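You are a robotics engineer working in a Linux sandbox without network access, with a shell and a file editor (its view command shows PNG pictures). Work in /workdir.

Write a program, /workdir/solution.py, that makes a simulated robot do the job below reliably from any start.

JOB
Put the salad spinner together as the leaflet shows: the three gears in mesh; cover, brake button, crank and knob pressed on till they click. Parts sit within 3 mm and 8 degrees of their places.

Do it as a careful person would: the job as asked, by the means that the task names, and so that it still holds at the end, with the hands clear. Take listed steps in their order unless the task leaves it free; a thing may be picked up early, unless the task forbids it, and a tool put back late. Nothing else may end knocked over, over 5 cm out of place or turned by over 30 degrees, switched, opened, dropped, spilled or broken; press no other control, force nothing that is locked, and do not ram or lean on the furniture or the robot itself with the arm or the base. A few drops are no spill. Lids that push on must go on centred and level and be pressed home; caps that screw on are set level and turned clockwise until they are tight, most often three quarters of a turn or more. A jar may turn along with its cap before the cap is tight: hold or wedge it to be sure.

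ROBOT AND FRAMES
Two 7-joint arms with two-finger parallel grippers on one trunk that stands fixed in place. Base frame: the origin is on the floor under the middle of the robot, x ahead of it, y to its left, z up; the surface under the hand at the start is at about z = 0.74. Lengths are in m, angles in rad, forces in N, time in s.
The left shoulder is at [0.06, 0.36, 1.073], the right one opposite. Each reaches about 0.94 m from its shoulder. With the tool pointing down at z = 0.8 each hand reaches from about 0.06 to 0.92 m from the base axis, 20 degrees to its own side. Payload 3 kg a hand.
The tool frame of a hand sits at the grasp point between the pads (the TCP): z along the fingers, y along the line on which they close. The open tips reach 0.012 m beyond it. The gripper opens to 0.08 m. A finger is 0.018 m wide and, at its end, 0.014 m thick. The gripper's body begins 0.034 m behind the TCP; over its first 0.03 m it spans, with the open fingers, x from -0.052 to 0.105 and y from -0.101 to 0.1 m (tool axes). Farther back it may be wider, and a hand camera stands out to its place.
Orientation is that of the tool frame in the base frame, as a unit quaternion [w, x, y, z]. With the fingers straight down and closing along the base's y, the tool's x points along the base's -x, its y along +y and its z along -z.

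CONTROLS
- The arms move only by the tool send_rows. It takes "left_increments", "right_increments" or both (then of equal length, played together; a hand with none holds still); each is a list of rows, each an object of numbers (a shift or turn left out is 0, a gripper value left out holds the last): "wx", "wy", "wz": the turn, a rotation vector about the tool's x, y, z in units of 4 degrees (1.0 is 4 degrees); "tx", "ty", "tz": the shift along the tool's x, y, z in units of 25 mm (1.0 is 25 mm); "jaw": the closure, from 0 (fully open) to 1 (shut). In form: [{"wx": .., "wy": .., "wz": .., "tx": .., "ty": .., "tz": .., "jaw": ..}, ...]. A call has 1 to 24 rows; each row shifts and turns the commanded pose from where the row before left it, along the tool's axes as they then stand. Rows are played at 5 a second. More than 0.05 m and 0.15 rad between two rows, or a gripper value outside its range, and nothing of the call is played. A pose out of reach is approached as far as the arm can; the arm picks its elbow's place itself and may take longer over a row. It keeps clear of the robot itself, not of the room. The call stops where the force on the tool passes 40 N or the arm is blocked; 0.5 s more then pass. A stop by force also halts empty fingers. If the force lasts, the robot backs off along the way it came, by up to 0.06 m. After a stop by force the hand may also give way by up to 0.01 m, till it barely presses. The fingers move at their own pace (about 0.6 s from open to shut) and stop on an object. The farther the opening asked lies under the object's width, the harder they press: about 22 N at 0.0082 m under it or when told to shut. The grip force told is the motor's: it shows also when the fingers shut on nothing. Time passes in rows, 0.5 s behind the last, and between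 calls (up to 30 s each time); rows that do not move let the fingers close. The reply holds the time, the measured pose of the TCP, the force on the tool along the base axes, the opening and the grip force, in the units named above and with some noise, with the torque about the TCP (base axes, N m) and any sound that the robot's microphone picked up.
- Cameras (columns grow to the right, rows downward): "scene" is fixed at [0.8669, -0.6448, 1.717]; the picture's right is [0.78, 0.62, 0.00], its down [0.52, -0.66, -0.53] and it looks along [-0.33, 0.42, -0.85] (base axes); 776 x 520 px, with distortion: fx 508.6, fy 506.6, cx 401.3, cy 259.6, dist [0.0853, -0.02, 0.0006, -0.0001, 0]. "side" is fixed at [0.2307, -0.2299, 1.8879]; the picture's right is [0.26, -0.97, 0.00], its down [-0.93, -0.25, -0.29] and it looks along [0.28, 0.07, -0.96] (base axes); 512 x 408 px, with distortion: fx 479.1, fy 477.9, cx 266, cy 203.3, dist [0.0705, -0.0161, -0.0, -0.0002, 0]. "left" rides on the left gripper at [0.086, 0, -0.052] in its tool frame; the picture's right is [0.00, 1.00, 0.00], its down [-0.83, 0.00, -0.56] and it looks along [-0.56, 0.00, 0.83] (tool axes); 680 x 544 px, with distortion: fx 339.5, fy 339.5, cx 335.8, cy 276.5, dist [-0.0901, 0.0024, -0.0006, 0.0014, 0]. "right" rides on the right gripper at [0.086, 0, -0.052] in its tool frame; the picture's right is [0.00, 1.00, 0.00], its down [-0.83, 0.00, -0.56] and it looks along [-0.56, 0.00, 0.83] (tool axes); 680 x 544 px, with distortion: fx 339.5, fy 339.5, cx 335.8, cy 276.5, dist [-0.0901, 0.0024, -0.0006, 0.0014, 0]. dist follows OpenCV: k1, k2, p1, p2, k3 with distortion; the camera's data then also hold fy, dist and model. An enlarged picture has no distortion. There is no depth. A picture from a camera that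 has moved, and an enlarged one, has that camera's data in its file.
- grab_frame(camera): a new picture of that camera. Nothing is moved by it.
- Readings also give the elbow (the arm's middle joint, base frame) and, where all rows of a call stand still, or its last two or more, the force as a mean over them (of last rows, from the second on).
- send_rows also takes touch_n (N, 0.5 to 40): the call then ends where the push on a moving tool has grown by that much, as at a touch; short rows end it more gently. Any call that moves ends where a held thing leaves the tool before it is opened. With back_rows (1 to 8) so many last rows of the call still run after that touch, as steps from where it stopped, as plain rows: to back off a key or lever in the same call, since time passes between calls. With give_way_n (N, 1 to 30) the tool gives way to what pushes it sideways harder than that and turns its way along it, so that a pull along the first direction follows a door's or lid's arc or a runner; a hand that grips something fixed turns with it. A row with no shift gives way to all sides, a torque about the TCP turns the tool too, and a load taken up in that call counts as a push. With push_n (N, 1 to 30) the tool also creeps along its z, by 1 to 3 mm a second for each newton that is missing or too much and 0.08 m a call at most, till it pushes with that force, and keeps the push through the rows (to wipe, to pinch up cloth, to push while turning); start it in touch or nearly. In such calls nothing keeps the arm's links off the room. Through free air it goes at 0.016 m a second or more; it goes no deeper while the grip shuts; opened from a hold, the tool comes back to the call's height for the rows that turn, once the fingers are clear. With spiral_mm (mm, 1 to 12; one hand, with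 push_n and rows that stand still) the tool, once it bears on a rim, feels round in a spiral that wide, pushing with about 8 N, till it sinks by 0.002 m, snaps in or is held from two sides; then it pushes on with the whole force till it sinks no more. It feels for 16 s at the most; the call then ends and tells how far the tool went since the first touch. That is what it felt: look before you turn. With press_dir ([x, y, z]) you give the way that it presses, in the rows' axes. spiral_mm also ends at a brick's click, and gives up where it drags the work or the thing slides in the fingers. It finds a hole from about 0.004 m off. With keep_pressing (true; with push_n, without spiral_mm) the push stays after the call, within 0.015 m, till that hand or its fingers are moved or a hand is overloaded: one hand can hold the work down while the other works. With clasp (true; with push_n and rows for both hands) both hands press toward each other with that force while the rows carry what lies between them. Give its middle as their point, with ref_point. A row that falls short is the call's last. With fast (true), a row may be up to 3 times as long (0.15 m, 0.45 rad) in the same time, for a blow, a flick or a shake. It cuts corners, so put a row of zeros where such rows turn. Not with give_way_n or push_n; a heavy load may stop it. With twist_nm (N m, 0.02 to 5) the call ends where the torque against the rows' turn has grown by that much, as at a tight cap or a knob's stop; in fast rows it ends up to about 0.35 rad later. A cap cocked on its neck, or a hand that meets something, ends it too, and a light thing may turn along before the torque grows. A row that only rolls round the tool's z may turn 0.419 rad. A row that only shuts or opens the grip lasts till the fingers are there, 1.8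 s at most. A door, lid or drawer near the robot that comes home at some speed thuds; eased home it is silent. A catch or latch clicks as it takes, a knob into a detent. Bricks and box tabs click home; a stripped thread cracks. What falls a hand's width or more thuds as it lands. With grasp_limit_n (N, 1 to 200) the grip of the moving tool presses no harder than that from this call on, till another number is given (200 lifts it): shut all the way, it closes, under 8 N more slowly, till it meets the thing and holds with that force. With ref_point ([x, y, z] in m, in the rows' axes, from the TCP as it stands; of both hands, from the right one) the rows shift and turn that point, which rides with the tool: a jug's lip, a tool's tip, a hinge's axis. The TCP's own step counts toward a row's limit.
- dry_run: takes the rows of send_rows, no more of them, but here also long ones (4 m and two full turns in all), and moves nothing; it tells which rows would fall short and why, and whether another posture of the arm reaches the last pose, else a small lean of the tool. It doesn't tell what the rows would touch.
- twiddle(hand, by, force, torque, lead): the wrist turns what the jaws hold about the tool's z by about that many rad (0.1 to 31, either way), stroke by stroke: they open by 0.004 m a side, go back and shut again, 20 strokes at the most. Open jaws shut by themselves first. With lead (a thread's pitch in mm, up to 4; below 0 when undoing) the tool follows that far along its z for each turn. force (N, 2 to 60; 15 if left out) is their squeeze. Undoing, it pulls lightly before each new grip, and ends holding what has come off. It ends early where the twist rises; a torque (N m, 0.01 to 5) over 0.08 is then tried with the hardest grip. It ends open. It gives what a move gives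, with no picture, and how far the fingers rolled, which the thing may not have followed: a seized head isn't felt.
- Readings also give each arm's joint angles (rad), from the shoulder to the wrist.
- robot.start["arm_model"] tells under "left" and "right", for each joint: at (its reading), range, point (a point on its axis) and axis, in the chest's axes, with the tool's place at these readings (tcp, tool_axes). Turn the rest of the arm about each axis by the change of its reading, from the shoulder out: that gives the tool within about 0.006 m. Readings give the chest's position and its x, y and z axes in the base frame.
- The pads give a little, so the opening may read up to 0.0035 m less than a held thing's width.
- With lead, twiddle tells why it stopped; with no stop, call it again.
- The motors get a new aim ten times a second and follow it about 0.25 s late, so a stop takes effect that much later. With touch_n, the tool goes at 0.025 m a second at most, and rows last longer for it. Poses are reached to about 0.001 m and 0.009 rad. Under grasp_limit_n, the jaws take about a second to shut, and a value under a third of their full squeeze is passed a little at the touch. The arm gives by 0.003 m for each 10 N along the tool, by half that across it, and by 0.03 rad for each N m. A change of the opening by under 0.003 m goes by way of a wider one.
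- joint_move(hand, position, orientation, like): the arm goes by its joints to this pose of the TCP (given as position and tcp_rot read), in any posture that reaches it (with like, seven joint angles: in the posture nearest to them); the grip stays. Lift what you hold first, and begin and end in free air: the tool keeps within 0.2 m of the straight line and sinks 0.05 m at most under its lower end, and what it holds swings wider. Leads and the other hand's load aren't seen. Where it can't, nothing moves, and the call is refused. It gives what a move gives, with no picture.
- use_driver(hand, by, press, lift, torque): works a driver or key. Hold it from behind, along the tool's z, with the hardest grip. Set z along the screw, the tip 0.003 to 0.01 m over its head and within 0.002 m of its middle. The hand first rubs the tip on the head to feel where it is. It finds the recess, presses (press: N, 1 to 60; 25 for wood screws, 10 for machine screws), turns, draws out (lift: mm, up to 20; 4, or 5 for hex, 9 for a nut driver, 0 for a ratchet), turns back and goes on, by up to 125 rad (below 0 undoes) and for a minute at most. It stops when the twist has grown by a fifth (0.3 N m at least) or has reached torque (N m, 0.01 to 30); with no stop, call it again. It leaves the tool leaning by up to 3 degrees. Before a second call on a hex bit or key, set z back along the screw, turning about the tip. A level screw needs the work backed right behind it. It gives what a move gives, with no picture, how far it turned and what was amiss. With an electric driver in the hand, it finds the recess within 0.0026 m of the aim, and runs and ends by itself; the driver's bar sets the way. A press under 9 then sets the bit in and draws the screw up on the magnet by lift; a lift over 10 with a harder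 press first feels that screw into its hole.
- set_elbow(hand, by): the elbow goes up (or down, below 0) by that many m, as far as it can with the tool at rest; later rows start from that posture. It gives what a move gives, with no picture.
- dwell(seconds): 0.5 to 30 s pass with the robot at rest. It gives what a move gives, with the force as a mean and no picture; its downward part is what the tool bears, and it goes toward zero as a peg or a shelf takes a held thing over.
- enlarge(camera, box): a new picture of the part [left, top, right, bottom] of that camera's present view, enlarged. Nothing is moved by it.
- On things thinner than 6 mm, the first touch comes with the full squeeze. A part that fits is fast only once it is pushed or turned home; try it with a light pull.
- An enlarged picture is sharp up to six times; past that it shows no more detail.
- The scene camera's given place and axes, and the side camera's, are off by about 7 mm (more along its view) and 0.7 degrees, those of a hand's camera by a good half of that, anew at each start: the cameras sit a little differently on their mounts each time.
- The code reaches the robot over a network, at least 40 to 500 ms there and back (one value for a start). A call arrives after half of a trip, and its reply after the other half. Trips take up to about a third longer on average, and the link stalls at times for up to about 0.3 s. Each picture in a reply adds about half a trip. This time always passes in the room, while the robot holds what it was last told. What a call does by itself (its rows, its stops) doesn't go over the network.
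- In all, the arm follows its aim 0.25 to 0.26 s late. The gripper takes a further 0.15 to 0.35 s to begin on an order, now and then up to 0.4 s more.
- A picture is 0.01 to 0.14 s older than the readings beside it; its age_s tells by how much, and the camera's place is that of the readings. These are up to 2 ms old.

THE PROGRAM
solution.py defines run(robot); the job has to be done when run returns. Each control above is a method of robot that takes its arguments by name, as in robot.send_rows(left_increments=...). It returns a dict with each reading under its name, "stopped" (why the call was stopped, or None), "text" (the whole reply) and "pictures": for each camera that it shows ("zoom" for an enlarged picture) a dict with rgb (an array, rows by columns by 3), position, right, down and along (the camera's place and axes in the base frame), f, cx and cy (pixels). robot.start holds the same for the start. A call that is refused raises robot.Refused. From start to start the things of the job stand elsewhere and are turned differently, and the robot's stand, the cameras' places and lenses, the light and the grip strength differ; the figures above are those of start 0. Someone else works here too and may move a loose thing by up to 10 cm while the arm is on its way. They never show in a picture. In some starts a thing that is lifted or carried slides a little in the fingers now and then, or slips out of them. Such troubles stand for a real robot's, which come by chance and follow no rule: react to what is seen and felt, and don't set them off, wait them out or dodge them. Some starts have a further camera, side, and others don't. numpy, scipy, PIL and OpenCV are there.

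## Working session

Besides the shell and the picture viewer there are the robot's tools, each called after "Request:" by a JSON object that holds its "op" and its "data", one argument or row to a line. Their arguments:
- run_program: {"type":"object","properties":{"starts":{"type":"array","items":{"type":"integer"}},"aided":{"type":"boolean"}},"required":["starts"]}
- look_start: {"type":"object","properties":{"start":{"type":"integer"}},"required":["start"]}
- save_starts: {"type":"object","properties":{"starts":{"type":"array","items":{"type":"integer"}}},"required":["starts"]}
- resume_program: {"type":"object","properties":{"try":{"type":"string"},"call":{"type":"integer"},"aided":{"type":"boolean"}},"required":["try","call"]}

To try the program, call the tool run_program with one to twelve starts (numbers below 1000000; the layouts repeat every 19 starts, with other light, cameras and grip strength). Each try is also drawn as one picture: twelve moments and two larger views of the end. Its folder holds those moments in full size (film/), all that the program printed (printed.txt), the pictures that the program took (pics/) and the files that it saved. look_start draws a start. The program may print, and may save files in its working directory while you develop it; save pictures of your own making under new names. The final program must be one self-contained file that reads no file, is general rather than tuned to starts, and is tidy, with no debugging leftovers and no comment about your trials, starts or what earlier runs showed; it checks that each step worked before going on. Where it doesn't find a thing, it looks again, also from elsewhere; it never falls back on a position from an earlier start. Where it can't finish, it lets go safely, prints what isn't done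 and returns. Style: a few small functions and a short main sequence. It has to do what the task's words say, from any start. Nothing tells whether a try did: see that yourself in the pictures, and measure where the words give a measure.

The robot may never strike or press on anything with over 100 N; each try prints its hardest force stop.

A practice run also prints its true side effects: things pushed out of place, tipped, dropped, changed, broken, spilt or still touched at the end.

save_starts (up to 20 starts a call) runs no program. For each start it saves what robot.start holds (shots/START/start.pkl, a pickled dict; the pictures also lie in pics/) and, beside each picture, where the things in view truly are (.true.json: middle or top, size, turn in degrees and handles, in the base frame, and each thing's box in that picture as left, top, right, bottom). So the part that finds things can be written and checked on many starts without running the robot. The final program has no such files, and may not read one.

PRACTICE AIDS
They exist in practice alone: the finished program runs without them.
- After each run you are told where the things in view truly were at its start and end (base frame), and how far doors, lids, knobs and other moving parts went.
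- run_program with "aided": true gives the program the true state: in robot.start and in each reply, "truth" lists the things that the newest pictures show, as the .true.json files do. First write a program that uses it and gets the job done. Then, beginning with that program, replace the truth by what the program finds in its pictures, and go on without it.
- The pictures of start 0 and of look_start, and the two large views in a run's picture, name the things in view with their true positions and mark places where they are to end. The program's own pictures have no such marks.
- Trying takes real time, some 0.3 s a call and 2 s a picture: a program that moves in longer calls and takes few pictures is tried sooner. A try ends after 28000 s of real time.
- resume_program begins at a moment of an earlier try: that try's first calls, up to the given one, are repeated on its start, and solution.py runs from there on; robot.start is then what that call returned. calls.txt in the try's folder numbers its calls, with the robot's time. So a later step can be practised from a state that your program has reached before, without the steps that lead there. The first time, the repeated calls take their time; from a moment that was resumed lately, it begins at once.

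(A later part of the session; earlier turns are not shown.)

```bash
cd /workdir && cat src/e_arm.py src/h_bench.py
```

```text
# ---------------------------------------------------------------- the arms

DOWN = pitch(np.pi)
MOUNT = pose((0.086, 0, -0.052), (0, -34.21 * DEG, 0)) @ spin(90 * DEG)
PAD = 3.5 * MM  # the pads' middle lies so far beyond the TCP


def fingers(opening, spare):
    """Both fingers as solids in the tool frame, drawn wider by spare (mm)."""
    g = opening / 2 / MM
    outlines = [SQUARE * (half + spare, (thick + spare) / 2) + (0, g + (thick + spare) / 2)
                for half, thick in ((10.5, 29), (10.5, 28), (9, 15))]
    return [loft(outlines, (-36, -19, 12), turn=turn) for turn in (0, np.pi)]


@functools.lru_cache
def hand_cloud(opening, spare=0.0):
    """Points on the hand in the tool frame; it is drawn wider by spare (mm), and by thrice that behind the fingers."""
    w = 3 * spare
    body = [block(x0 - w, x1 + w, -y - w, y + w, z0, z1 + 2 * spare) for x0, x1, y, z0, z1 in
            ((-23, 23, 101, -125, -34), (-52, 0, 25, -92, -55), (0, 112, 20, -95, -54), (-60, 60, 60, -280, -115))]
    return np.concatenate([surface(solid, 2.5 * MM) for solid in fingers(opening, spare)]
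                          + [surface(solid, 7 * MM) for solid in body])


def eased(rows):
    """Shares of a move's way, one for each row; the move would take so many rows at full speed."""
    for count in itertools.count(1):
        steps = np.minimum(1, (np.minimum(np.arange(count), np.arange(count)[::-1]) + 1) / 3)
        if steps.sum() >= rows:
            return np.cumsum(steps) / steps.sum()


class Arm:
    def __init__(self, robot, side):
        self.robot, self.side = robot, side
        self.sign = 1 if side == 'left' else -1
        self.shoulder = np.array(robot.start['chest position']) + robot.start['arm_model'][side]['point'][0]
        self.mount, self.grey, self.sounds = MOUNT, None, ''
        self.lens = robot.start['pictures'][side]
        self.read(robot.start)

    def read(self, reply):
        w, x, y, z = reply[self.side + '_tcp_rot']
        self.tool = pose(reply[self.side + '_position'], Rotation.from_quat([x, y, z, w]).as_rotvec())
        self.opening = reply[self.side + '_opening']
        self.force = np.array(reply.get(self.side + '_mean force', reply[self.side + '_wrist_force']))
        self.sounds += reply.get('heard') or ''

    def easy_heading(self, T):
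        x, y, _ = T[:3, 3] - self.shoulder
        return np.arctan2(y, x) - self.sign * 45 * DEG

    def heading(self, T):
        """The tool's turn about the vertical, counted within the range that the wrist allows."""
        return self.easy_heading(T) + wrap(yaw_of(T @ DOWN) - self.easy_heading(T))

    def strain(self, T):
        """A cost that is near 0 for an easy pose and infinite for one out of reach."""
        z = T[:3, 2]
        flange = T[:3, 3] - 0.207 * z - self.shoulder
        stretch = np.linalg.norm(flange - 0.088 * unit(flange - z * (flange @ z)))
        twist = abs(self.heading(T) - self.easy_heading(T))
        if not 0.235 < stretch < 0.705 or twist > 150 * DEG:
            return np.inf
        return max(0, (stretch - 0.62) / 0.06, (0.32 - stretch) / 0.06) ** 2 + (twist / (110 * DEG)) ** 4

    def between(self, A, B, shares):
        """Poses on the straight way from A to B, which turns through the wrist's range."""
        ends = np.array([[*T[:3, 3], self.heading(T), *turn_of(spin(-self.heading(T)) @ T @ DOWN)] for T in (A, B)])
        steps = ends[0] + np.outer(shares, ends[1] - ends[0])
        return [pose(s[:3], (0, 0, s[3])) @ pose(turn=s[4:]) @ DOWN for s in steps]

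    def rows(self, poses):
        steps = [inv(A) @ B for A, B in zip([self.tool, *poses], poses)]
        return [dict(zip(('tx', 'ty', 'tz', 'wx', 'wy', 'wz'), map(float, [*S[:3, 3] / 0.025, *turn_of(S) / (4 * DEG)])))
                for S in steps]

    def reaches(self, *goals):
        poses = [T for A, B in zip([self.tool, *goals], goals) for T in self.between(A, B, np.arange(1, 7) / 6)]
        return 'fall short' not in self.robot.dry_run(**{self.side + '_increments': self.rows(poses)})['text']

    def send(self, rows, **options):
        """Plays the rows; tells whether they ran to their end."""
        for start in range(0, len(rows), 24):
            reply = self.robot.send_rows(**{self.side + '_increments': rows[start:start + 24]}, **options)
            self.read(reply)
            if 'left the tool' in str(reply['stopped']):
                raise Setback('it slipped out of the fingers')
            if reply['stopped']:
                return False
        return True

    def shares(self, A, B, speed):
        turn = abs(self.heading(B) - self.heading(A)) + angle_between(A[:3, 2], B[:3, 2])
        return eased(5 * max(distance(A, B) / speed, turn / min(0.7, 8 * speed)))

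    def move(self, goal, speed=0.2, **options):
        return self.send(self.rows(self.between(self.tool, goal, self.shares(self.tool, goal, speed))), **options)

    def settle(self, goal, within=0.4 * MM):
        """Small corrections till the measured pose is at the goal."""
        for _ in range(4):
            if distance(self.tool, goal) < within and np.linalg.norm(turn_of(inv(goal) @ self.tool)) < 0.4 * DEG:
                break
            self.move(goal, speed=0.01)

    def push(self, force, rows=({},) * 8):
        """Presses straight down with this force while the rows play."""
        self.send(list(rows), push_n=force, press_dir=[float(x) for x in -self.tool[2, :3]])

    def open(self, width):
        self.send([{'jaw': float(np.clip(1 - width / 0.08, 0, 1))}])

    def picture(self, point, radius):
        """An enlarged picture of the ball with this middle and radius."""
        x, y, depth = apply(inv(self.tool @ self.mount), point)
        f, (height, width) = self.lens['f'], self.lens['rgb'].shape[:2]
        half = np.clip(f * radius * np.hypot(np.hypot(x, y), depth) / depth ** 2, height / 12, height / 2 - 1)
        half = half * np.array([width / height, 1])
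        middle = np.clip([self.lens['cx'] + f * x / depth, self.lens['cy'] + f * y / depth], half, (width, height) - half)
        reply = self.robot.enlarge(camera=self.side, box=[int(v) for v in (*middle - half, *middle + half)])
        return View(reply['pictures']['zoom'], self)

    def viewpoint(self, point, heading, elevation, away):
        """The tool's pose from which the camera looks at the point."""
        T = pose(point, (0, 0, heading)) @ pitch(elevation - 55.79 * DEG) @ DOWN
        return T @ pose(-apply(MOUNT, (0, 0, away)))


# ---------------------------------------------------------------- what is known of the table, and moving over it

class Relief:
    """The height of the highest thing over each square millimetre of the table."""

    def __init__(self, boards, clouds):
        self.fine = np.full(np.rint(EXTENT / MM).astype(int), TABLE, np.float32)
        for corners in boards:
            cv2.fillConvexPoly(self.fine, np.int32((corners - CORNER)[:, ::-1] / MM), TABLE + BOARD)
        for cloud in clouds:
            np.maximum.at(self.fine, self.cells(cloud), cloud[:, 2].astype(np.float32))
        self.fine = cv2.morphologyEx(self.fine, cv2.MORPH_CLOSE, np.ones((5, 5)))
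        self.wide = cv2.dilate(self.fine, np.ones((21, 21)))

    def cells(self, points):
        return tuple(np.clip(np.rint((points[:, :2] - CORNER) / MM).astype(int), 0, np.array(self.fine.shape) - 1).T)

    def room(self, T, cloud, wide=False):
        """How far the cloud, at the pose T, could sink before it met something; wide: with 1 cm to spare all round."""
        points = apply(T, cloud)
        return (points[:, 2] - (self.wide if wide else self.fine)[self.cells(points)]).min()


class Bench:
    def __init__(self, robot):
        self.arms = [Arm(robot, side) for side in ('left', 'right')]
        self.active = self.arms[0]
        self.views, self.boards, self.leaflet = [], [], None
        self.poses = {}  # of the parts whose places are known
        self.hints = {}  # where parts were last
        self.stack = [BOWL]
        self.clicked = set()

    def relief(self, without=None):
        clouds = [apply(T, part.shape.cloud) for part, T in self.poses.items() if part is not without]
        return Relief(self.boards, clouds + ([] if self.leaflet is None else [apply(self.leaflet, LEAFLET.cloud)]))

    def note(self, part, T):
        self.poses[part], self.hints[part] = T, apply(T, part.shape.middle)

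    def lose(self, part):
        """Forgets where the part was, and the survey that showed it there."""
        self.poses.pop(part, None)
        self.hints.pop(part, None)
        self.views = []

    def park(self, arm):
        goal = pose((0.35, 0.5 * arm.sign, TABLE + 0.31)) @ DOWN
        if distance(arm.tool, goal) > 0.02:
            self.travel(arm, goal)

    def use(self, arm):
        """Moves the other arm out of this one's way."""
        self.park(self.arms[arm is self.arms[0]])
        self.active = arm
        return arm

    def arms_for(self, *points):
        """The arms, first the one that reaches all these points best."""
        def stretch(arm):
            return [np.linalg.norm((point - arm.shoulder)[:2]) for point in points]
        return sorted(self.arms, key=lambda arm: (stretch(arm)[0] > 0.82, max(stretch(arm))))

    def travel(self, arm, goal, load=None):
        """Goes up, across and gently down to the goal. A load (points in the tool frame) is carried low."""
        relief, start = self.relief(), arm.tool
        cloud = hand_cloud(round(arm.opening, 2), 1.0)
        if load is None:
            relief.wide = np.maximum(relief.wide, TABLE + 0.08)
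        else:
            cloud = np.concatenate([cloud, load[::5]])
        shares = np.r_[0, arm.shares(start, goal, 0.2)]
        steps = np.arange(0, len(shares) - 0.9, 0.25)
        way = arm.between(start, goal, np.interp(steps, range(len(shares)), shares))
        least = np.array([T[2, 3] - relief.room(T, cloud, wide=True) + (0.014 if load is None else 0.025) for T in way])
        heights = [(least - 0.025 * np.maximum(0, np.abs(steps - row) - 1)).max() for row in range(len(shares))]
        way = [rise(max(0, z - T[2, 3])) @ T for z, T in zip(heights, way[::4])]
        free = arm.send(arm.rows([*arm.between(start, way[0], arm.shares(start, way[0], 0.1)), *way[1:]]))
        if free and distance(way[-1], goal) > 3 * MM:
            arm.settle(way[-1], 2 * MM)
            free = arm.move(goal, 0.04, touch_n=5)
        if not free or distance(arm.tool, goal) > 0.02:
            raise Setback('the way was blocked')

    def look(self, arm, point, radius, target=None, shots=((65, 1), (48, 1))):
        """Enlarged pictures of the ball at this point from different sides, one for each (elevation, distance factor)."""
        relief, views = self.relief(without=target), []
        if arm.opening < 0.075:
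            arm.open(0.08)

        def cost(option):
            price, T = option
            eye = (T @ MOUNT)[:3, 3]
            if arm.strain(T) == np.inf or relief.room(T, hand_cloud(0.08, 1.0), wide=True) < 0.02:
                return np.inf
            hidden = relief.room(np.eye(4), point + np.outer(np.linspace(0.6 * radius, 0.2, 80), unit(eye - point)), wide=True) < 0
            alike = sum(max(0, 1 - angle_between(eye - point, view.T[:3, 3] - point) / (45 * DEG)) for view in views)
            return price + arm.strain(T) + 3 * hidden + 6 * alike + len(arm.shares(arm.tool, T, 0.2)) / 20

        for elevation, factor in shots:
            options = [(abs(steeper) / 10 + 3 * (farther - 1),
                        arm.viewpoint(point, heading * DEG, (elevation + steeper) * DEG, max(0.21, 2.3 * radius) * factor * farther))
                       for heading in range(-180, 180, 20) for steeper in (-12, 0, 15) for farther in (1, 1.3, 1.7)]
            usable = (T for _, T in sorted(options, key=cost)[:10] if cost((0, T)) < np.inf and arm.reaches(T))
            goal = next(usable, None)
            if goal is None:
                raise Setback('no place to look from')
            self.travel(arm, goal)
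            views.append(arm.picture(point, radius))
        return views
```

```bash
cd /workdir && cat src/i_find.py src/j_plan.py
```

```text
# ---------------------------------------------------------------- finding the parts

def survey(bench, heading=0):
    """Wide pictures of the whole table from both hands."""
    bench.views = []
    for arm in bench.arms:
        for x, y, elevation in ((0.38, 0.2, 72), (0.66, 0.3, 65), (0.44, 0.5, 76)):
            turn = -heading * arm.sign * DEG
            goal = arm.viewpoint((x + heading / 600, y * arm.sign, TABLE + 0.43), turn, elevation * DEG, 0)
            bench.travel(arm, goal)
            bench.views.append(arm.picture(apply(goal @ MOUNT, (0, 0, 0.4)), 1))
        if arm.grey is None:
            arm.grey = np.median([table_chroma(view) for view in bench.views[-3:]], axis=0)
        bench.park(arm)


def chart(bench):
    bench.boards, bench.leaflet = board_outlines(bench.views), leaflet_pose(bench.views)


def surveyed_spots(bench, part):
    """Where the survey shows something like the part: rather on free ground, or else on the spinner."""
    free = cv2.dilate(bench.relief(without=part).fine[::2, ::2], np.ones((7, 7))) < TABLE + BOARD + 2 * MM
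    levels = [(level, np.where(free, 1, 0.35)) for level in (TABLE, TABLE + BOARD)]
    if len(bench.stack) > 1:
        on_top = bench.poses[LID][2, 3] + 0.012 if LID in bench.stack[:-1] else TABLE + 0.08
        i, j = (bench.hints[BOWL][:2] - CORNER) / CELL
        levels.append((on_top, cv2.circle(np.zeros(free.shape), (int(j), int(i)), int(0.15 / CELL), 0.9, -1)))
    return likely_spots(part, bench.views, levels)


def places_to_look(bench, part):
    if part in bench.hints:
        yield bench.hints[part]
    elif bench.views:
        yield from surveyed_spots(bench, part)
    for heading in (0, 50):
        survey(bench, heading)
        yield from surveyed_spots(bench, part)


def find(bench, part):
    """Looks for the part from close by, where it was last and then wherever the surveys suggest; notes its pose."""
    for spot in places_to_look(bench, part):
        try:
            views = bench.look(bench.use(bench.arms_for(spot, bench.hints.get(BOWL, spot))[0]), spot, part.shape.radius + 0.018, part)
        except Setback:
            continue
        T, found = search(part, views, spot)
        taken = any(np.linalg.norm(apply(T, part.shape.middle) - bench.hints[other]) < 8 * MM
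                    for other in bench.poses if other is not part and other.shape.radius < 0.04)
        if found > SEEN and not taken:
            bench.note(part, T)
            return T
    raise LookupError(f'the {part.name} is nowhere to be seen')


def calibrate(bench, arm):
    """Finds how the camera sits on the hand, from pictures of a large flat part taken with different tilts of the tool."""
    bench.use(arm)
    targets = [(part, spot) for part in (DISC, LID) for spot in surveyed_spots(bench, part)[:1]]
    for part, spot in sorted(targets, key=lambda target: np.linalg.norm(target[1] - arm.shoulder)):
        views = bench.look(arm, spot, part.shape.radius + 0.02, part, ((70, 1.6), (88, 1), (35, 1.1), (80, 1.1), (38, 1.1)))
        T, _ = search(part, views[:1], spot)
        for reach in (0.02, 0.005, 0, 0):
            T, found = refine(part.shape, T, views, reach, calibrate=True)
        if found > SURE:
            bench.note(part, T)
            return
        arm.mount = MOUNT
    raise LookupError('the disc and the lid are not seen clearly')


def fit_among(bench, part, T, views, turned=False, **options):
    """Refines the part's pose where the other known parts may hide some of it. turned: it may have spun round."""
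    own = [view.covers for view in views]
    for view in views:
        view.covers = view.covers + [(other.shape, P) for other, P in bench.poses.items() if other is not part]
    fit = polish(part.shape, T, views, **options)
    if turned:
        other = best_twin(part, T, views, **options)
        fit = other if other[1] > fit[1] + 0.04 else fit
    for view, covers in zip(views, own):
        view.covers = covers
    return fit


def carrier(bench):
    """The part that shows best where the spinner stands."""
    return LID if LID in bench.stack else bench.stack[-1]


def move_stack(bench, motion):
    for part in bench.stack:
        bench.note(part, motion @ bench.poses[part])


def follow(bench, views, parts=()):
    """Brings the spinner's pose up to date, and the turns of these parts of it; tells whether it was seen."""
    top = carrier(bench)
    T, found = fit_among(bench, top, bench.poses[top], views, reach=8 * MM, doubt=(8, 8, 1, 1, 1, 10))
    if found < SEEN:
        return False
    move_stack(bench, T @ inv(bench.poses[top]))
    for part in parts:
        if part in bench.stack and part is not top:
            T, found = fit_among(bench, part, bench.poses[part], views, turned=True, doubt=(1, 1, 0.5, 3, 3, 15))
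            if found > SEEN:
                bench.note(part, T)
    return True


def seat_of(bench, part, turn):
    """The part's place on the spinner, with this one of its possible turns (degrees)."""
    base = bench.poses[part.base]
    if part.mate:
        mate, ratio, period = part.mate
        turn += wrap(ratio * yaw_of(inv(base) @ bench.poses[mate]) / DEG, period)
    return pose(apply(base, np.array(part.seat) * MM), (0, 0, yaw_of(base) + turn * DEG))


def in_place(bench, part):
    T = inv(bench.poses[part.base]) @ bench.poses[part]
    shift = T[:3, 3] / MM - part.seat
    return np.linalg.norm(shift[:2]) < (2.5 if LID in bench.stack else 4) and abs(shift[2]) < 2.5 and tilt_of(T) < 6 * DEG


def inspect(bench, part):
    """Looks at the spinner, and at the part if it was left on it; forgets the part's pose if it is not seen there."""
    point = apply(seat_of(bench, part, 0), part.shape.middle)
    left_there = part in bench.poses and np.linalg.norm(bench.hints[part] - point) < 0.04
    arm = bench.active if left_there else bench.use(bench.arms_for(point)[0])
    views = bench.look(arm, point, 0.07 if LID in bench.stack else 0.105, part)
    hides_the_rest = left_there and LID not in bench.stack
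    if not hides_the_rest and not follow(bench, views, (part.base,)):
        before = bench.poses[carrier(bench)]
        motion = find(bench, carrier(bench)) @ inv(before)
        bench.note(carrier(bench), before)
        move_stack(bench, motion)
    if left_there:
        T, found = fit_among(bench, part, bench.poses.pop(part), views, reach=5 * MM, doubt=(5, 5, 5, 8, 8, 15))
        if found > SEEN:
            bench.note(part, T)


# ---------------------------------------------------------------- choosing how to hold a part and where to put it

@dataclass
class Hold:
    tool: np.ndarray  # the tool's pose in the part's frame
    width: float


def squeeze(relief, T, opening):
    """A cost for how close the hand comes to things at this pose; infinite if it would meet one."""
    if relief.room(T, hand_cloud(opening)) < -0.5 * MM:
        return np.inf
    return sum(relief.room(T, hand_cloud(opening, spare)) < -0.5 * MM for spare in (1.5, 3))


def holds(arm, part, T, relief):
    """The ways in which this arm can take hold of the part at the pose T, each with a cost."""
    level = np.arctan2(T[2, 1], T[2, 0]) / DEG
    for rank, (middle, width, angles) in enumerate(part.grips):
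        for angle in level + np.arange(0, 360, 15) if angles is None else angles:
            for lean in range(-180, 180, 15):
                for back in (0, 1.5, 3, 4.5, 6):
                    tool = middle @ spin(angle * DEG) @ pitch(lean * DEG) @ rise(PAD + back * MM) @ DOWN
                    tilt = tilt_of(T @ tool @ DOWN)
                    if tilt > 56 * DEG or arm.strain(T @ tool) == np.inf:
                        break
                    cost = squeeze(relief, T @ tool, width + 8 * MM)
                    if cost < np.inf:
                        yield cost + arm.strain(T @ tool) + tilt / (40 * DEG) + back / 2 + 3 * rank, Hold(tool, width)
                        break


def seats(bench, part):
    """Offers, for a hold, the part's possible places on the spinner: (cost, pose, turn)."""
    options = [(seat_of(bench, part, turn), turn) for turn in part.fits]
    if part in (LID, CRANK):
        facing = -90 * DEG if part is LID else yaw_of(bench.poses[LID]) + np.pi
        options = [min(options, key=lambda option: abs(wrap(yaw_of(option[0]) - facing)))]

    def offer(hold):
        lean, aside = tilt_of(hold.tool @ DOWN), np.linalg.norm(hold.tool[:2, 3])
        return [(lean / (8 * DEG), T, turn) for T, turn in options if lean < 31 * DEG and aside < 0.02]
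    return offer


def free_spots(bench, part, relief, count=3):
    """Level, empty places among the parts, near this one and within easy reach of both arms if that can be."""
    step = 4 * MM
    heights = cv2.dilate(relief.fine, np.ones((5, 5)))[::4, ::4]
    size = 2 * int((np.linalg.norm(part.shape.cloud[:, :2], axis=1).max() + 0.018) / step) + 1
    uneven = cv2.morphologyEx(heights, cv2.MORPH_GRADIENT, cv2.getStructuringElement(cv2.MORPH_ELLIPSE, (size, size)))
    places = CORNER + step * np.moveaxis(np.indices(heights.shape), 0, -1)
    known = np.concatenate([*bench.boards, [hint[:2] for hint in bench.hints.values()]])
    table = cv2.fillConvexPoly(np.zeros(heights.shape), cv2.convexHull(np.int32((known - CORNER)[:, ::-1] / step)), 1)
    cost = np.linalg.norm(places - bench.hints[part][:2], axis=2)
    for arm in bench.arms:
        cost += 3 * np.maximum(0, np.linalg.norm(places - arm.shoulder[:2], axis=2) - 0.7)
    cost[(uneven > MM) | (heights > TABLE + BOARD + MM) | (table == 0) | (places[..., 0] < 0.36)] = np.inf
    while count and cost.min() < np.inf:
        at = np.unravel_index(cost.argmin(), cost.shape)
        yield np.array([*places[at], heights[at]])
        cost[np.linalg.norm(places - places[at], axis=2) < 0.08] = np.inf
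        count -= 1


def rests(bench, part, relief):
    """Offers, for a hold, ways to set the part down as upright as may be: (cost, pose, None)."""
    spots = list(free_spots(bench, part, relief))

    def offer(hold):
        for lean in range(-45, 46, 15):
            T = pitch(lean * DEG) @ DOWN @ inv(hold.tool)
            points = apply(T, part.shape.cloud[::7])
            T = pose(-np.r_[points[:, :2].mean(0), points[:, 2].min()]) @ T
            for (rank, spot), heading in itertools.product(enumerate(spots), range(0, 360, 30)):
                yield tilt_of(T) / (5 * DEG) + abs(lean) / 40 + rank, pose(spot, (0, 0, heading * DEG)) @ T, None
    return offer


def choose(arm, start, held, offer, relief):
    """The cheapest hold and goal that the arm can do, as (hold, goal, turn); None if there is none."""
    options = [(cost + price, hold, T, turn) for cost, hold in held for price, T, turn in offer(hold)]
    checked = []
    for cost, hold, T, turn in sorted(options, key=first):
        if len(checked) >= 12 and cost > checked[11][0]:
            break
        cost += arm.strain(T @ hold.tool)
        if cost < np.inf:
            cost += squeeze(relief, T @ hold.tool, hold.width + 3 * MM) + abs(arm.heading(T @ hold.tool) - arm.heading(start @ hold.tool)) / 3
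        if cost < np.inf:
            checked = sorted([*checked, (cost, hold, T, turn)], key=first)
    for _, hold, T, turn in checked[:12]:
        if arm.reaches(*(rise(up) @ P @ hold.tool for P, up in ((start, 0), (start, 0.06), (T, 0.06), (T, 0)))):
            return hold, T, turn
    return None


def plan(bench, part):
    """The arm, hold, goal and turn for taking the part to its place or else to a free spot (the turn is then None)."""
    T, with_it, relief = bench.poses[part], bench.relief(), bench.relief(without=part)
    options = {arm: list(holds(arm, part, T, with_it)) for arm in bench.arms_for(T[:3, 3], bench.hints[BOWL])}
    for offer, arm in itertools.product((seats(bench, part), rests(bench, part, relief)), options):
        way = options[arm] and choose(bench.use(arm), T, options[arm], offer, relief)
        if way:
            return arm, *way
    del bench.poses[part]
    raise Setback('there is no way to take hold of it')
```

```bash
cd /workdir && cat src/k_hands.py devwrap.py
```

```text
# ---------------------------------------------------------------- handling

def pick(bench, arm, part, hold):
    """Takes hold of the part, after a last look that it is still there; returns its pose in the tool frame."""
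    T = bench.poses[part]
    goal = T @ hold.tool
    arm.open(hold.width + 8 * MM)
    bench.travel(arm, rise(0.035) @ goal)
    view = arm.picture(bench.hints[part], part.shape.radius + 0.006)
    seen, found = fit_among(bench, part, bench.poses.pop(part), [view], reach=6 * MM, doubt=(3, 3, 1, 2, 2, 5))
    if found < SEEN or distance(seen, T) > 2.5 * MM:
        bench.lose(part)
        raise Setback('it is no longer where it was seen')
    arm.move(rise(0.02) @ goal, 0.03, touch_n=4)
    arm.settle(rise(0.02) @ goal)
    if not arm.move(rise(0.002) @ goal, 0.015, touch_n=3) and arm.tool[2, 3] > goal[2, 3] + 4 * MM:
        raise Setback('a finger met something')
    arm.move(goal, 0.005, touch_n=2)
    arm.open(0)
    if abs(arm.opening + MM - hold.width) > 2.5 * MM:
        raise Setback('the fingers did not close on it')
    held = inv(arm.tool) @ T
    return pose((0, -(held @ hold.tool)[1, 3], 0)) @ held


def in_hand(arm, part, held):
    """The part's pose in the tool frame as the camera sees it now; it may have slid."""
    view = arm.picture(apply(rise(-6 * MM) @ arm.tool @ held, part.shape.middle), part.shape.radius + 0.012)
    fits = []
    for slid, swung in itertools.product((0, 6, 12, 18), (0, 12, -12)):
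        guess = view.tool @ rise(PAD) @ pitch(swung * DEG) @ rise(slid * MM - PAD) @ held
        fits.append(polish(part.shape, guess, [view], reach=5 * MM, doubt=(2, 2, 2, 5, 5, 5)))
        if fits[-1][1] > SURE:
            break
    T, found = max(fits, key=second)
    if found < SEEN:
        raise Setback('it has shifted in the fingers')
    return inv(view.tool) @ T


def wiggle(arm, reach, angle):
    """Rows that move the tool once round a small circle and turn it to and fro about the vertical."""
    point = arm.tool[:3, 3]
    return arm.rows([pose(point + reach * np.array([np.sin(a), np.sin(2 * a), 0]), (0, 0, angle * np.sin(a + a))) @ pose(-point) @ arm.tool
                     for a in np.linspace(0, 2 * np.pi, 17)[1:]])


def press(arm, part, goal):
    """Lowers the part till it touches and presses it home, harder only once it is nearly there; tells whether it is."""
    heard = len(arm.sounds)
    arm.move(rise(-2 * MM) @ goal, 0.006, touch_n=3)
    for force, restless in ((3, False), (4, True), (7, False), (7, True), (12, False)):
        arm.push(force, wiggle(arm, 0.8 * MM, 4 * DEG) if restless else [{}] * 8)
        gap = (arm.tool[2, 3] - goal[2, 3]) / MM
        if 'snap' in arm.sounds[heard:] and abs(gap) < 5 if part.clicks else abs(gap) < 2.5:
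            return True
        if gap < -3 or restless and gap > (6 if part.clicks else 0):
            break
    return False


def press_on(bench, part):
    """Presses with shut fingers on a part that stands in its place but may not have clicked."""
    point = apply(bench.poses[part], np.array(part.clicks) * MM)
    arm, relief = bench.use(bench.arms_for(point)[0]), bench.relief()
    goal = min((pose(point) @ turn @ rise(0.02) @ DOWN for turn in spins(range(0, 360, 15))),
               key=lambda T: arm.strain(T) + squeeze(relief, rise(-5 * MM) @ T, 0))
    arm.open(0)
    bench.travel(arm, goal)
    arm.move(rise(-0.012) @ goal, 0.006, touch_n=3)
    arm.push(8)
    arm.move(rise(0.02) @ goal, 0.03)
    bench.clicked.add(part)


def let_go(bench, arm, part, held):
    bench.note(part, arm.tool @ held)
    if arm.force[2] > 3:
        arm.move(rise(0.3 * MM * arm.force[2]) @ arm.tool, 0.01)
    arm.open(arm.opening + 4.5 * MM)
    arm.move(rise(0.035) @ arm.tool, 0.04)


def insert(bench, arm, part, held, turn):
    """Carries the part over its place, aims by camera and presses it home."""
    hover = rise((part.sink + 25) * MM)
    bench.travel(arm, hover @ seat_of(bench, part, turn) @ inv(held), apply(held, part.shape.cloud))
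    for attempt in range(4):
        held = in_hand(arm, part, held)
        if LID in bench.stack:
            view = arm.picture(seat_of(bench, part, turn)[:3, 3], 0.065)
            view.covers.append((part.shape, view.tool @ held))
            if not follow(bench, [view], (part.base, part.mate and part.mate[0])):
                raise Setback('the spinner is no longer where it was seen')
        hidden_turn = 30 * attempt if part is DISC else 0  # the disc's hexagon socket does not show from above
        goal = seat_of(bench, part, turn + hidden_turn) @ inv(held)
        above = rise((part.sink + 3) * MM) @ goal
        arm.move(above, 0.02, touch_n=4)
        arm.settle(above)
        if press(arm, part, goal):
            bench.clicked.add(part)
            return let_go(bench, arm, part, held)
        arm.move(hover @ goal, 0.02)
    raise Setback('it would not go on')


def set_down(bench, arm, part, held, rest):
    goal = rest @ inv(held)
    bench.travel(arm, rise(0.025) @ goal, apply(held, part.shape.cloud))
    arm.move(rise(-0.008) @ goal, 0.008, touch_n=2)
    let_go(bench, arm, part, held)
    del bench.poses[part]


def free_hand(bench, arm, part, held):
    """After a setback: sets the part down if it is still held, and lifts the hand clear."""
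    if held is not None and arm.opening > 4 * MM:
        hold, relief = Hold(inv(held), arm.opening), bench.relief()
        try:
            way = choose(arm, arm.tool @ held, [(0, hold)], rests(bench, part, relief), relief)
            if way:
                return set_down(bench, arm, part, held, way[1])
            arm.move(rise(TABLE - arm.tool[2, 3]) @ arm.tool, 0.015, touch_n=3)
        except Setback:
            pass
    if held is not None:
        bench.lose(part)
    arm.open(arm.opening + 0.01)
    arm.move(rise(0.05) @ arm.tool, 0.04)


def transfer(bench, part):
    """Takes the part to its place or, if no hold allows that, to a free spot from where one does."""
    arm, hold, goal, turn = plan(bench, part)
    held = None
    try:
        held = pick(bench, arm, part, hold)
        if turn is None:
            set_down(bench, arm, part, held, goal)
        else:
            insert(bench, arm, part, held, turn)
    except Setback:
        free_hand(bench, arm, part, held)
        raise


def fit(bench, part):
    """Puts the part in its place and sees that it sits there; tries again after setbacks."""
    for _ in range(8):
        try:
            if part not in bench.poses:
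                find(bench, part)
            if distance(bench.poses[part], seat_of(bench, part, 0)) > 0.04 or not part.clicks:
                bench.clicked.discard(part)
            if in_place(bench, part) and (part in bench.clicked or not part.clicks):
                return bench.stack.append(part)
            if in_place(bench, part) or part in bench.clicked:
                press_on(bench, part)
            else:
                transfer(bench, part)
        except Setback as setback:
            print(f'{part.name}: {setback}')
        inspect(bench, part)
    raise LookupError(f'the {part.name} would not go into its place')


def run(robot):
    bench = Bench(robot)
    try:
        survey(bench)
        chart(bench)
        for arm in bench.arms:
            calibrate(bench, arm)
        chart(bench)
        for part in (BOWL, DISC, LID, BASKET, LARGE, IDLER, BUTTON, SMALL, COVER, CRANK, KNOB):
            if part not in bench.poses:
                find(bench, part)
        for part in STEPS:
            fit(bench, part)
        if any('pop' in arm.sounds for arm in bench.arms):
            for part in (COVER, BUTTON, CRANK, KNOB):
                press_on(bench, part)
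        print('The salad spinner is put together.')
    except (Setback, LookupError, robot.Refused) as trouble:
        print(f'Stopped: {trouble}. Not fitted:', ', '.join(part.name for part in STEPS if part not in bench.stack))
    for arm in bench.arms:
        with contextlib.suppress(Setback):
            bench.park(arm)
# ---- dev only: tracing
import time,traceback,pickle
np.set_printoptions(precision=1,suppress=True,linewidth=200)
_NAMES={'lid':'spinner lid','disc':'drive disc','bowl':'spinner bowl','basket':'spinner basket','cover':'gear cover','knob':'spinner knob','crank':'spinner crank'}
_D=dict(robot=None,clock=0,truth={},f=None,stage=[],t0=time.time())
def _S(T): return f'{T[:3,3]*1000} yaw {yaw_of(T)/DEG:.1f} tilt {tilt_of(T)/DEG:.1f}'
def _say(*a):
    print(f"{_D['clock']:5.0f} #{len(_D['robot'].log)-1:<4d}",*a,file=_D['f'],flush=True)
def _err(part,T):
    t=_D['truth'].get(_NAMES.get(part.name,part.name))
    return '' if t is None else f"| err {(apply(T,part.shape.middle)-t['centre'])*1000} true tilt {t['tilt']:.0f} yaw {t['yaw']:.0f}"
class _Logged:
    def __init__(s,robot):
        s._r=robot; s.start=robot.start; s.Refused=robot.Refused; s.log=[('start',{},s._strip(robot.start),None)]
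    def _strip(s,r):
        q={k:v for k,v in r.items() if k!='pictures'}
        q['pictures']={c:{k:v for k,v in p.items() if k!='rgb'} for c,p in r.get('pictures',{}).items()}
        for t in r.get('truth',[]): _D['truth'][t['name']]=t
        _D['clock']=r.get('clock',_D['clock'])
        return q
    def __getattr__(s,n):
        f=getattr(s._r,n)
        def g(**k):
            r=f(**k); s.log.append((n,k,s._strip(r),_D['stage'][-1] if _D['stage'] else None))
            if n=='dry_run' and 'fall short' in r['text']: _say('   dry:',r['text'][:150].replace('\n',' '))
            if r.get('heard'): _say('   HEARD',r['heard'])
            if r.get('stopped') and not _D['stage'][-1].startswith('press'): _say('   stopped in',_D['stage'][-1],':',r['stopped'][:110])
            if n=='send_rows' and _D['stage'][-1].startswith('press'):
                sd='left' if 'left_increments' in k else 'right'
                _say('   push',k.get('push_n','touch'),'off',(np.array(r[sd+'_position'])-_D['goal'][:3,3])*1000,'F',r.get(sd+'_mean force',r[sd+'_wrist_force']),'open',r[sd+'_opening'],(r['stopped'] or '')[:50])
            return r
        return g
def _wrap(name,after=None,before=None,stage=True):
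    f=globals()[name]
    def g(*a,**k):
        part=next((x for x in a if isinstance(x,Part)),None)
        if stage: _D['stage'].append(name+(' '+part.name if part else ''))
        if before: before(*a,**k)
        t=time.process_time()
        try: r=f(*a,**k)
        except (Setback,LookupError) as e:
            if name in('transfer','find','inspect','calibrate'): _say('!!',name,part and part.name,e)
            raise
        finally:
            if stage: _D['stage'].pop()
        _D['dt']=time.process_time()-t
        if after: after(r,*a,**k)
        return r
    globals()[name]=g
_FITS=[]
def _keep(kind,part,T,views,r,k): _FITS.append((kind,part.name,T,[(v.call,v.arm.side,v.arm.mount) for v in views],r,k,{p.name:P for p,P in _D['bench'].poses.items()}))
_vi=View.__init__
def _vinit(s,*a): _vi(s,*a); s.call=len(_D['robot'].log)-1
View.__init__=_vinit
_wrap('survey',lambda r,b,*a:_say('survey done'),lambda b,*a:_D.update(bench=b))
_wrap('chart',lambda r,b:_say('chart',len(b.boards),b.leaflet is not None and _S(b.leaflet)))
_wrap('calibrate',lambda r,b,a:_say('calib',a.side,(inv(MOUNT)@a.mount)[:3,3]*1000,turn_of(inv(MOUNT)@a.mount)/DEG,[(p.name,_err(p,T)) for p,T in b.poses.items()][-1]))
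_wrap('search',lambda r,p,v,s:(_keep('search',p,s,v,r,{}),_say('search',p.name,v[0].arm.side[0],_S(r[0]),'q %.2f %.0fs'%(r[1],_D['dt']),_err(p,r[0]))),stage=False)
_wrap('find')
_wrap('fit_among',lambda r,b,p,T,v,**k:(_keep('among',p,T,v,r,k),_say('  fit',p.name,len(v),'moved',(r[0][:3,3]-T[:3,3])*1000,'yaw %.1f tilt %.1f q %.2f'%(yaw_of(r[0]@inv(T))/DEG,tilt_of(r[0])/DEG,r[1]),_err(p,r[0]))),stage=False)
_wrap('choose',lambda r,arm,T,h,*a:_say('choose',arm.side,len(h),r and 'tool tilt %.0f lean %.0f head %.0f -> %s head %.0f turn %s'%(tilt_of(T@r[0].tool@DOWN)/DEG,tilt_of(r[0].tool@DOWN)/DEG,arm.heading(T@r[0].tool)/DEG,_S(r[1]),arm.heading(r[1]@r[0].tool)/DEG,r[2]),r and r[0].tool[:3,3]*1000,'%.0fs'%_D['dt']))
_wrap('pick',lambda r,b,arm,p,h:_say('picked',p.name,'opening %.1f'%(arm.opening*1000),'off',(r@h.tool)[:3,3]*1000))
_pol=polish
def polish(shape,T,views,*a,**k):
    r=_pol(shape,T,views,*a,**k); _D['q']=r[1]; return r
_wrap('in_hand',lambda r,arm,p,h:_say('  in hand moved',(r[:3,3]-h[:3,3])*1000,turn_of(r@inv(h))/DEG,'q %.2f'%_D['q'],_err(p,arm.tool@r)))
_wrap('press',lambda r,*a:_say('  press',r),lambda arm,p,g:(_D.update(goal=g),_say('  pre off',(arm.tool[:3,3]-g[:3,3])*1000,turn_of(arm.tool@inv(g))/DEG)))
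_wrap('press_on',None,lambda b,p:_say('!! press_on',p.name))
_wrap('in_place',lambda r,b,p:r and _say('in place',p.name,r,(b.poses[p][:3,3]-seat_of(b,p,0)[:3,3])*1000,'rel yaw %.1f'%(yaw_of(inv(seat_of(b,p,0))@b.poses[p])/DEG)),stage=False)
for _n in('inspect','transfer','insert','set_down','free_hand','let_go'): _wrap(_n)
_wrap('fit',None,lambda b,p:_say('=====',p.name))
def _verdict(r):
    t={t['name']:t for t in r.dwell(seconds=1).get('truth',[])}
    if not t: return
    t={**_D['truth'],**t}; out=[]
    def P(p):
        x=t[_NAMES.get(p.name,p.name)]; return pose(x['centre'],(0,0,x['yaw']*DEG))@pose(-p.shape.middle),x['tilt']
    for p in STEPS:
        base=BOWL if p is LID else p.base; seat=(0,0,82) if p is LID else p.seat
        out.append('%s %.1f/%d'%(p.name[:3],np.linalg.norm((inv(P(base)[0])@P(p)[0])[:3,3]*1000-seat),P(p)[1]))
    _say('VERDICT',' '.join(out),'sounds',[a.sounds for a in _D['bench'].arms])
_run=run
def run(robot):
    _D['f']=open('trace.txt','w'); _D['robot']=r=_Logged(robot); _D['stage'].append('main')
    try:
        _run(r); _verdict(r)
        if '_extra' in globals() and KNOB in _D['bench'].stack: _extra(r)
    except Exception: traceback.print_exc(); traceback.print_exc(file=_D['f'])
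    finally:
        _say('END real %.0f'%(time.time()-_D['t0'])); pickle.dump(r.log,open('log.pkl','wb')); pickle.dump(_FITS,open('fits.pkl','wb'))
```

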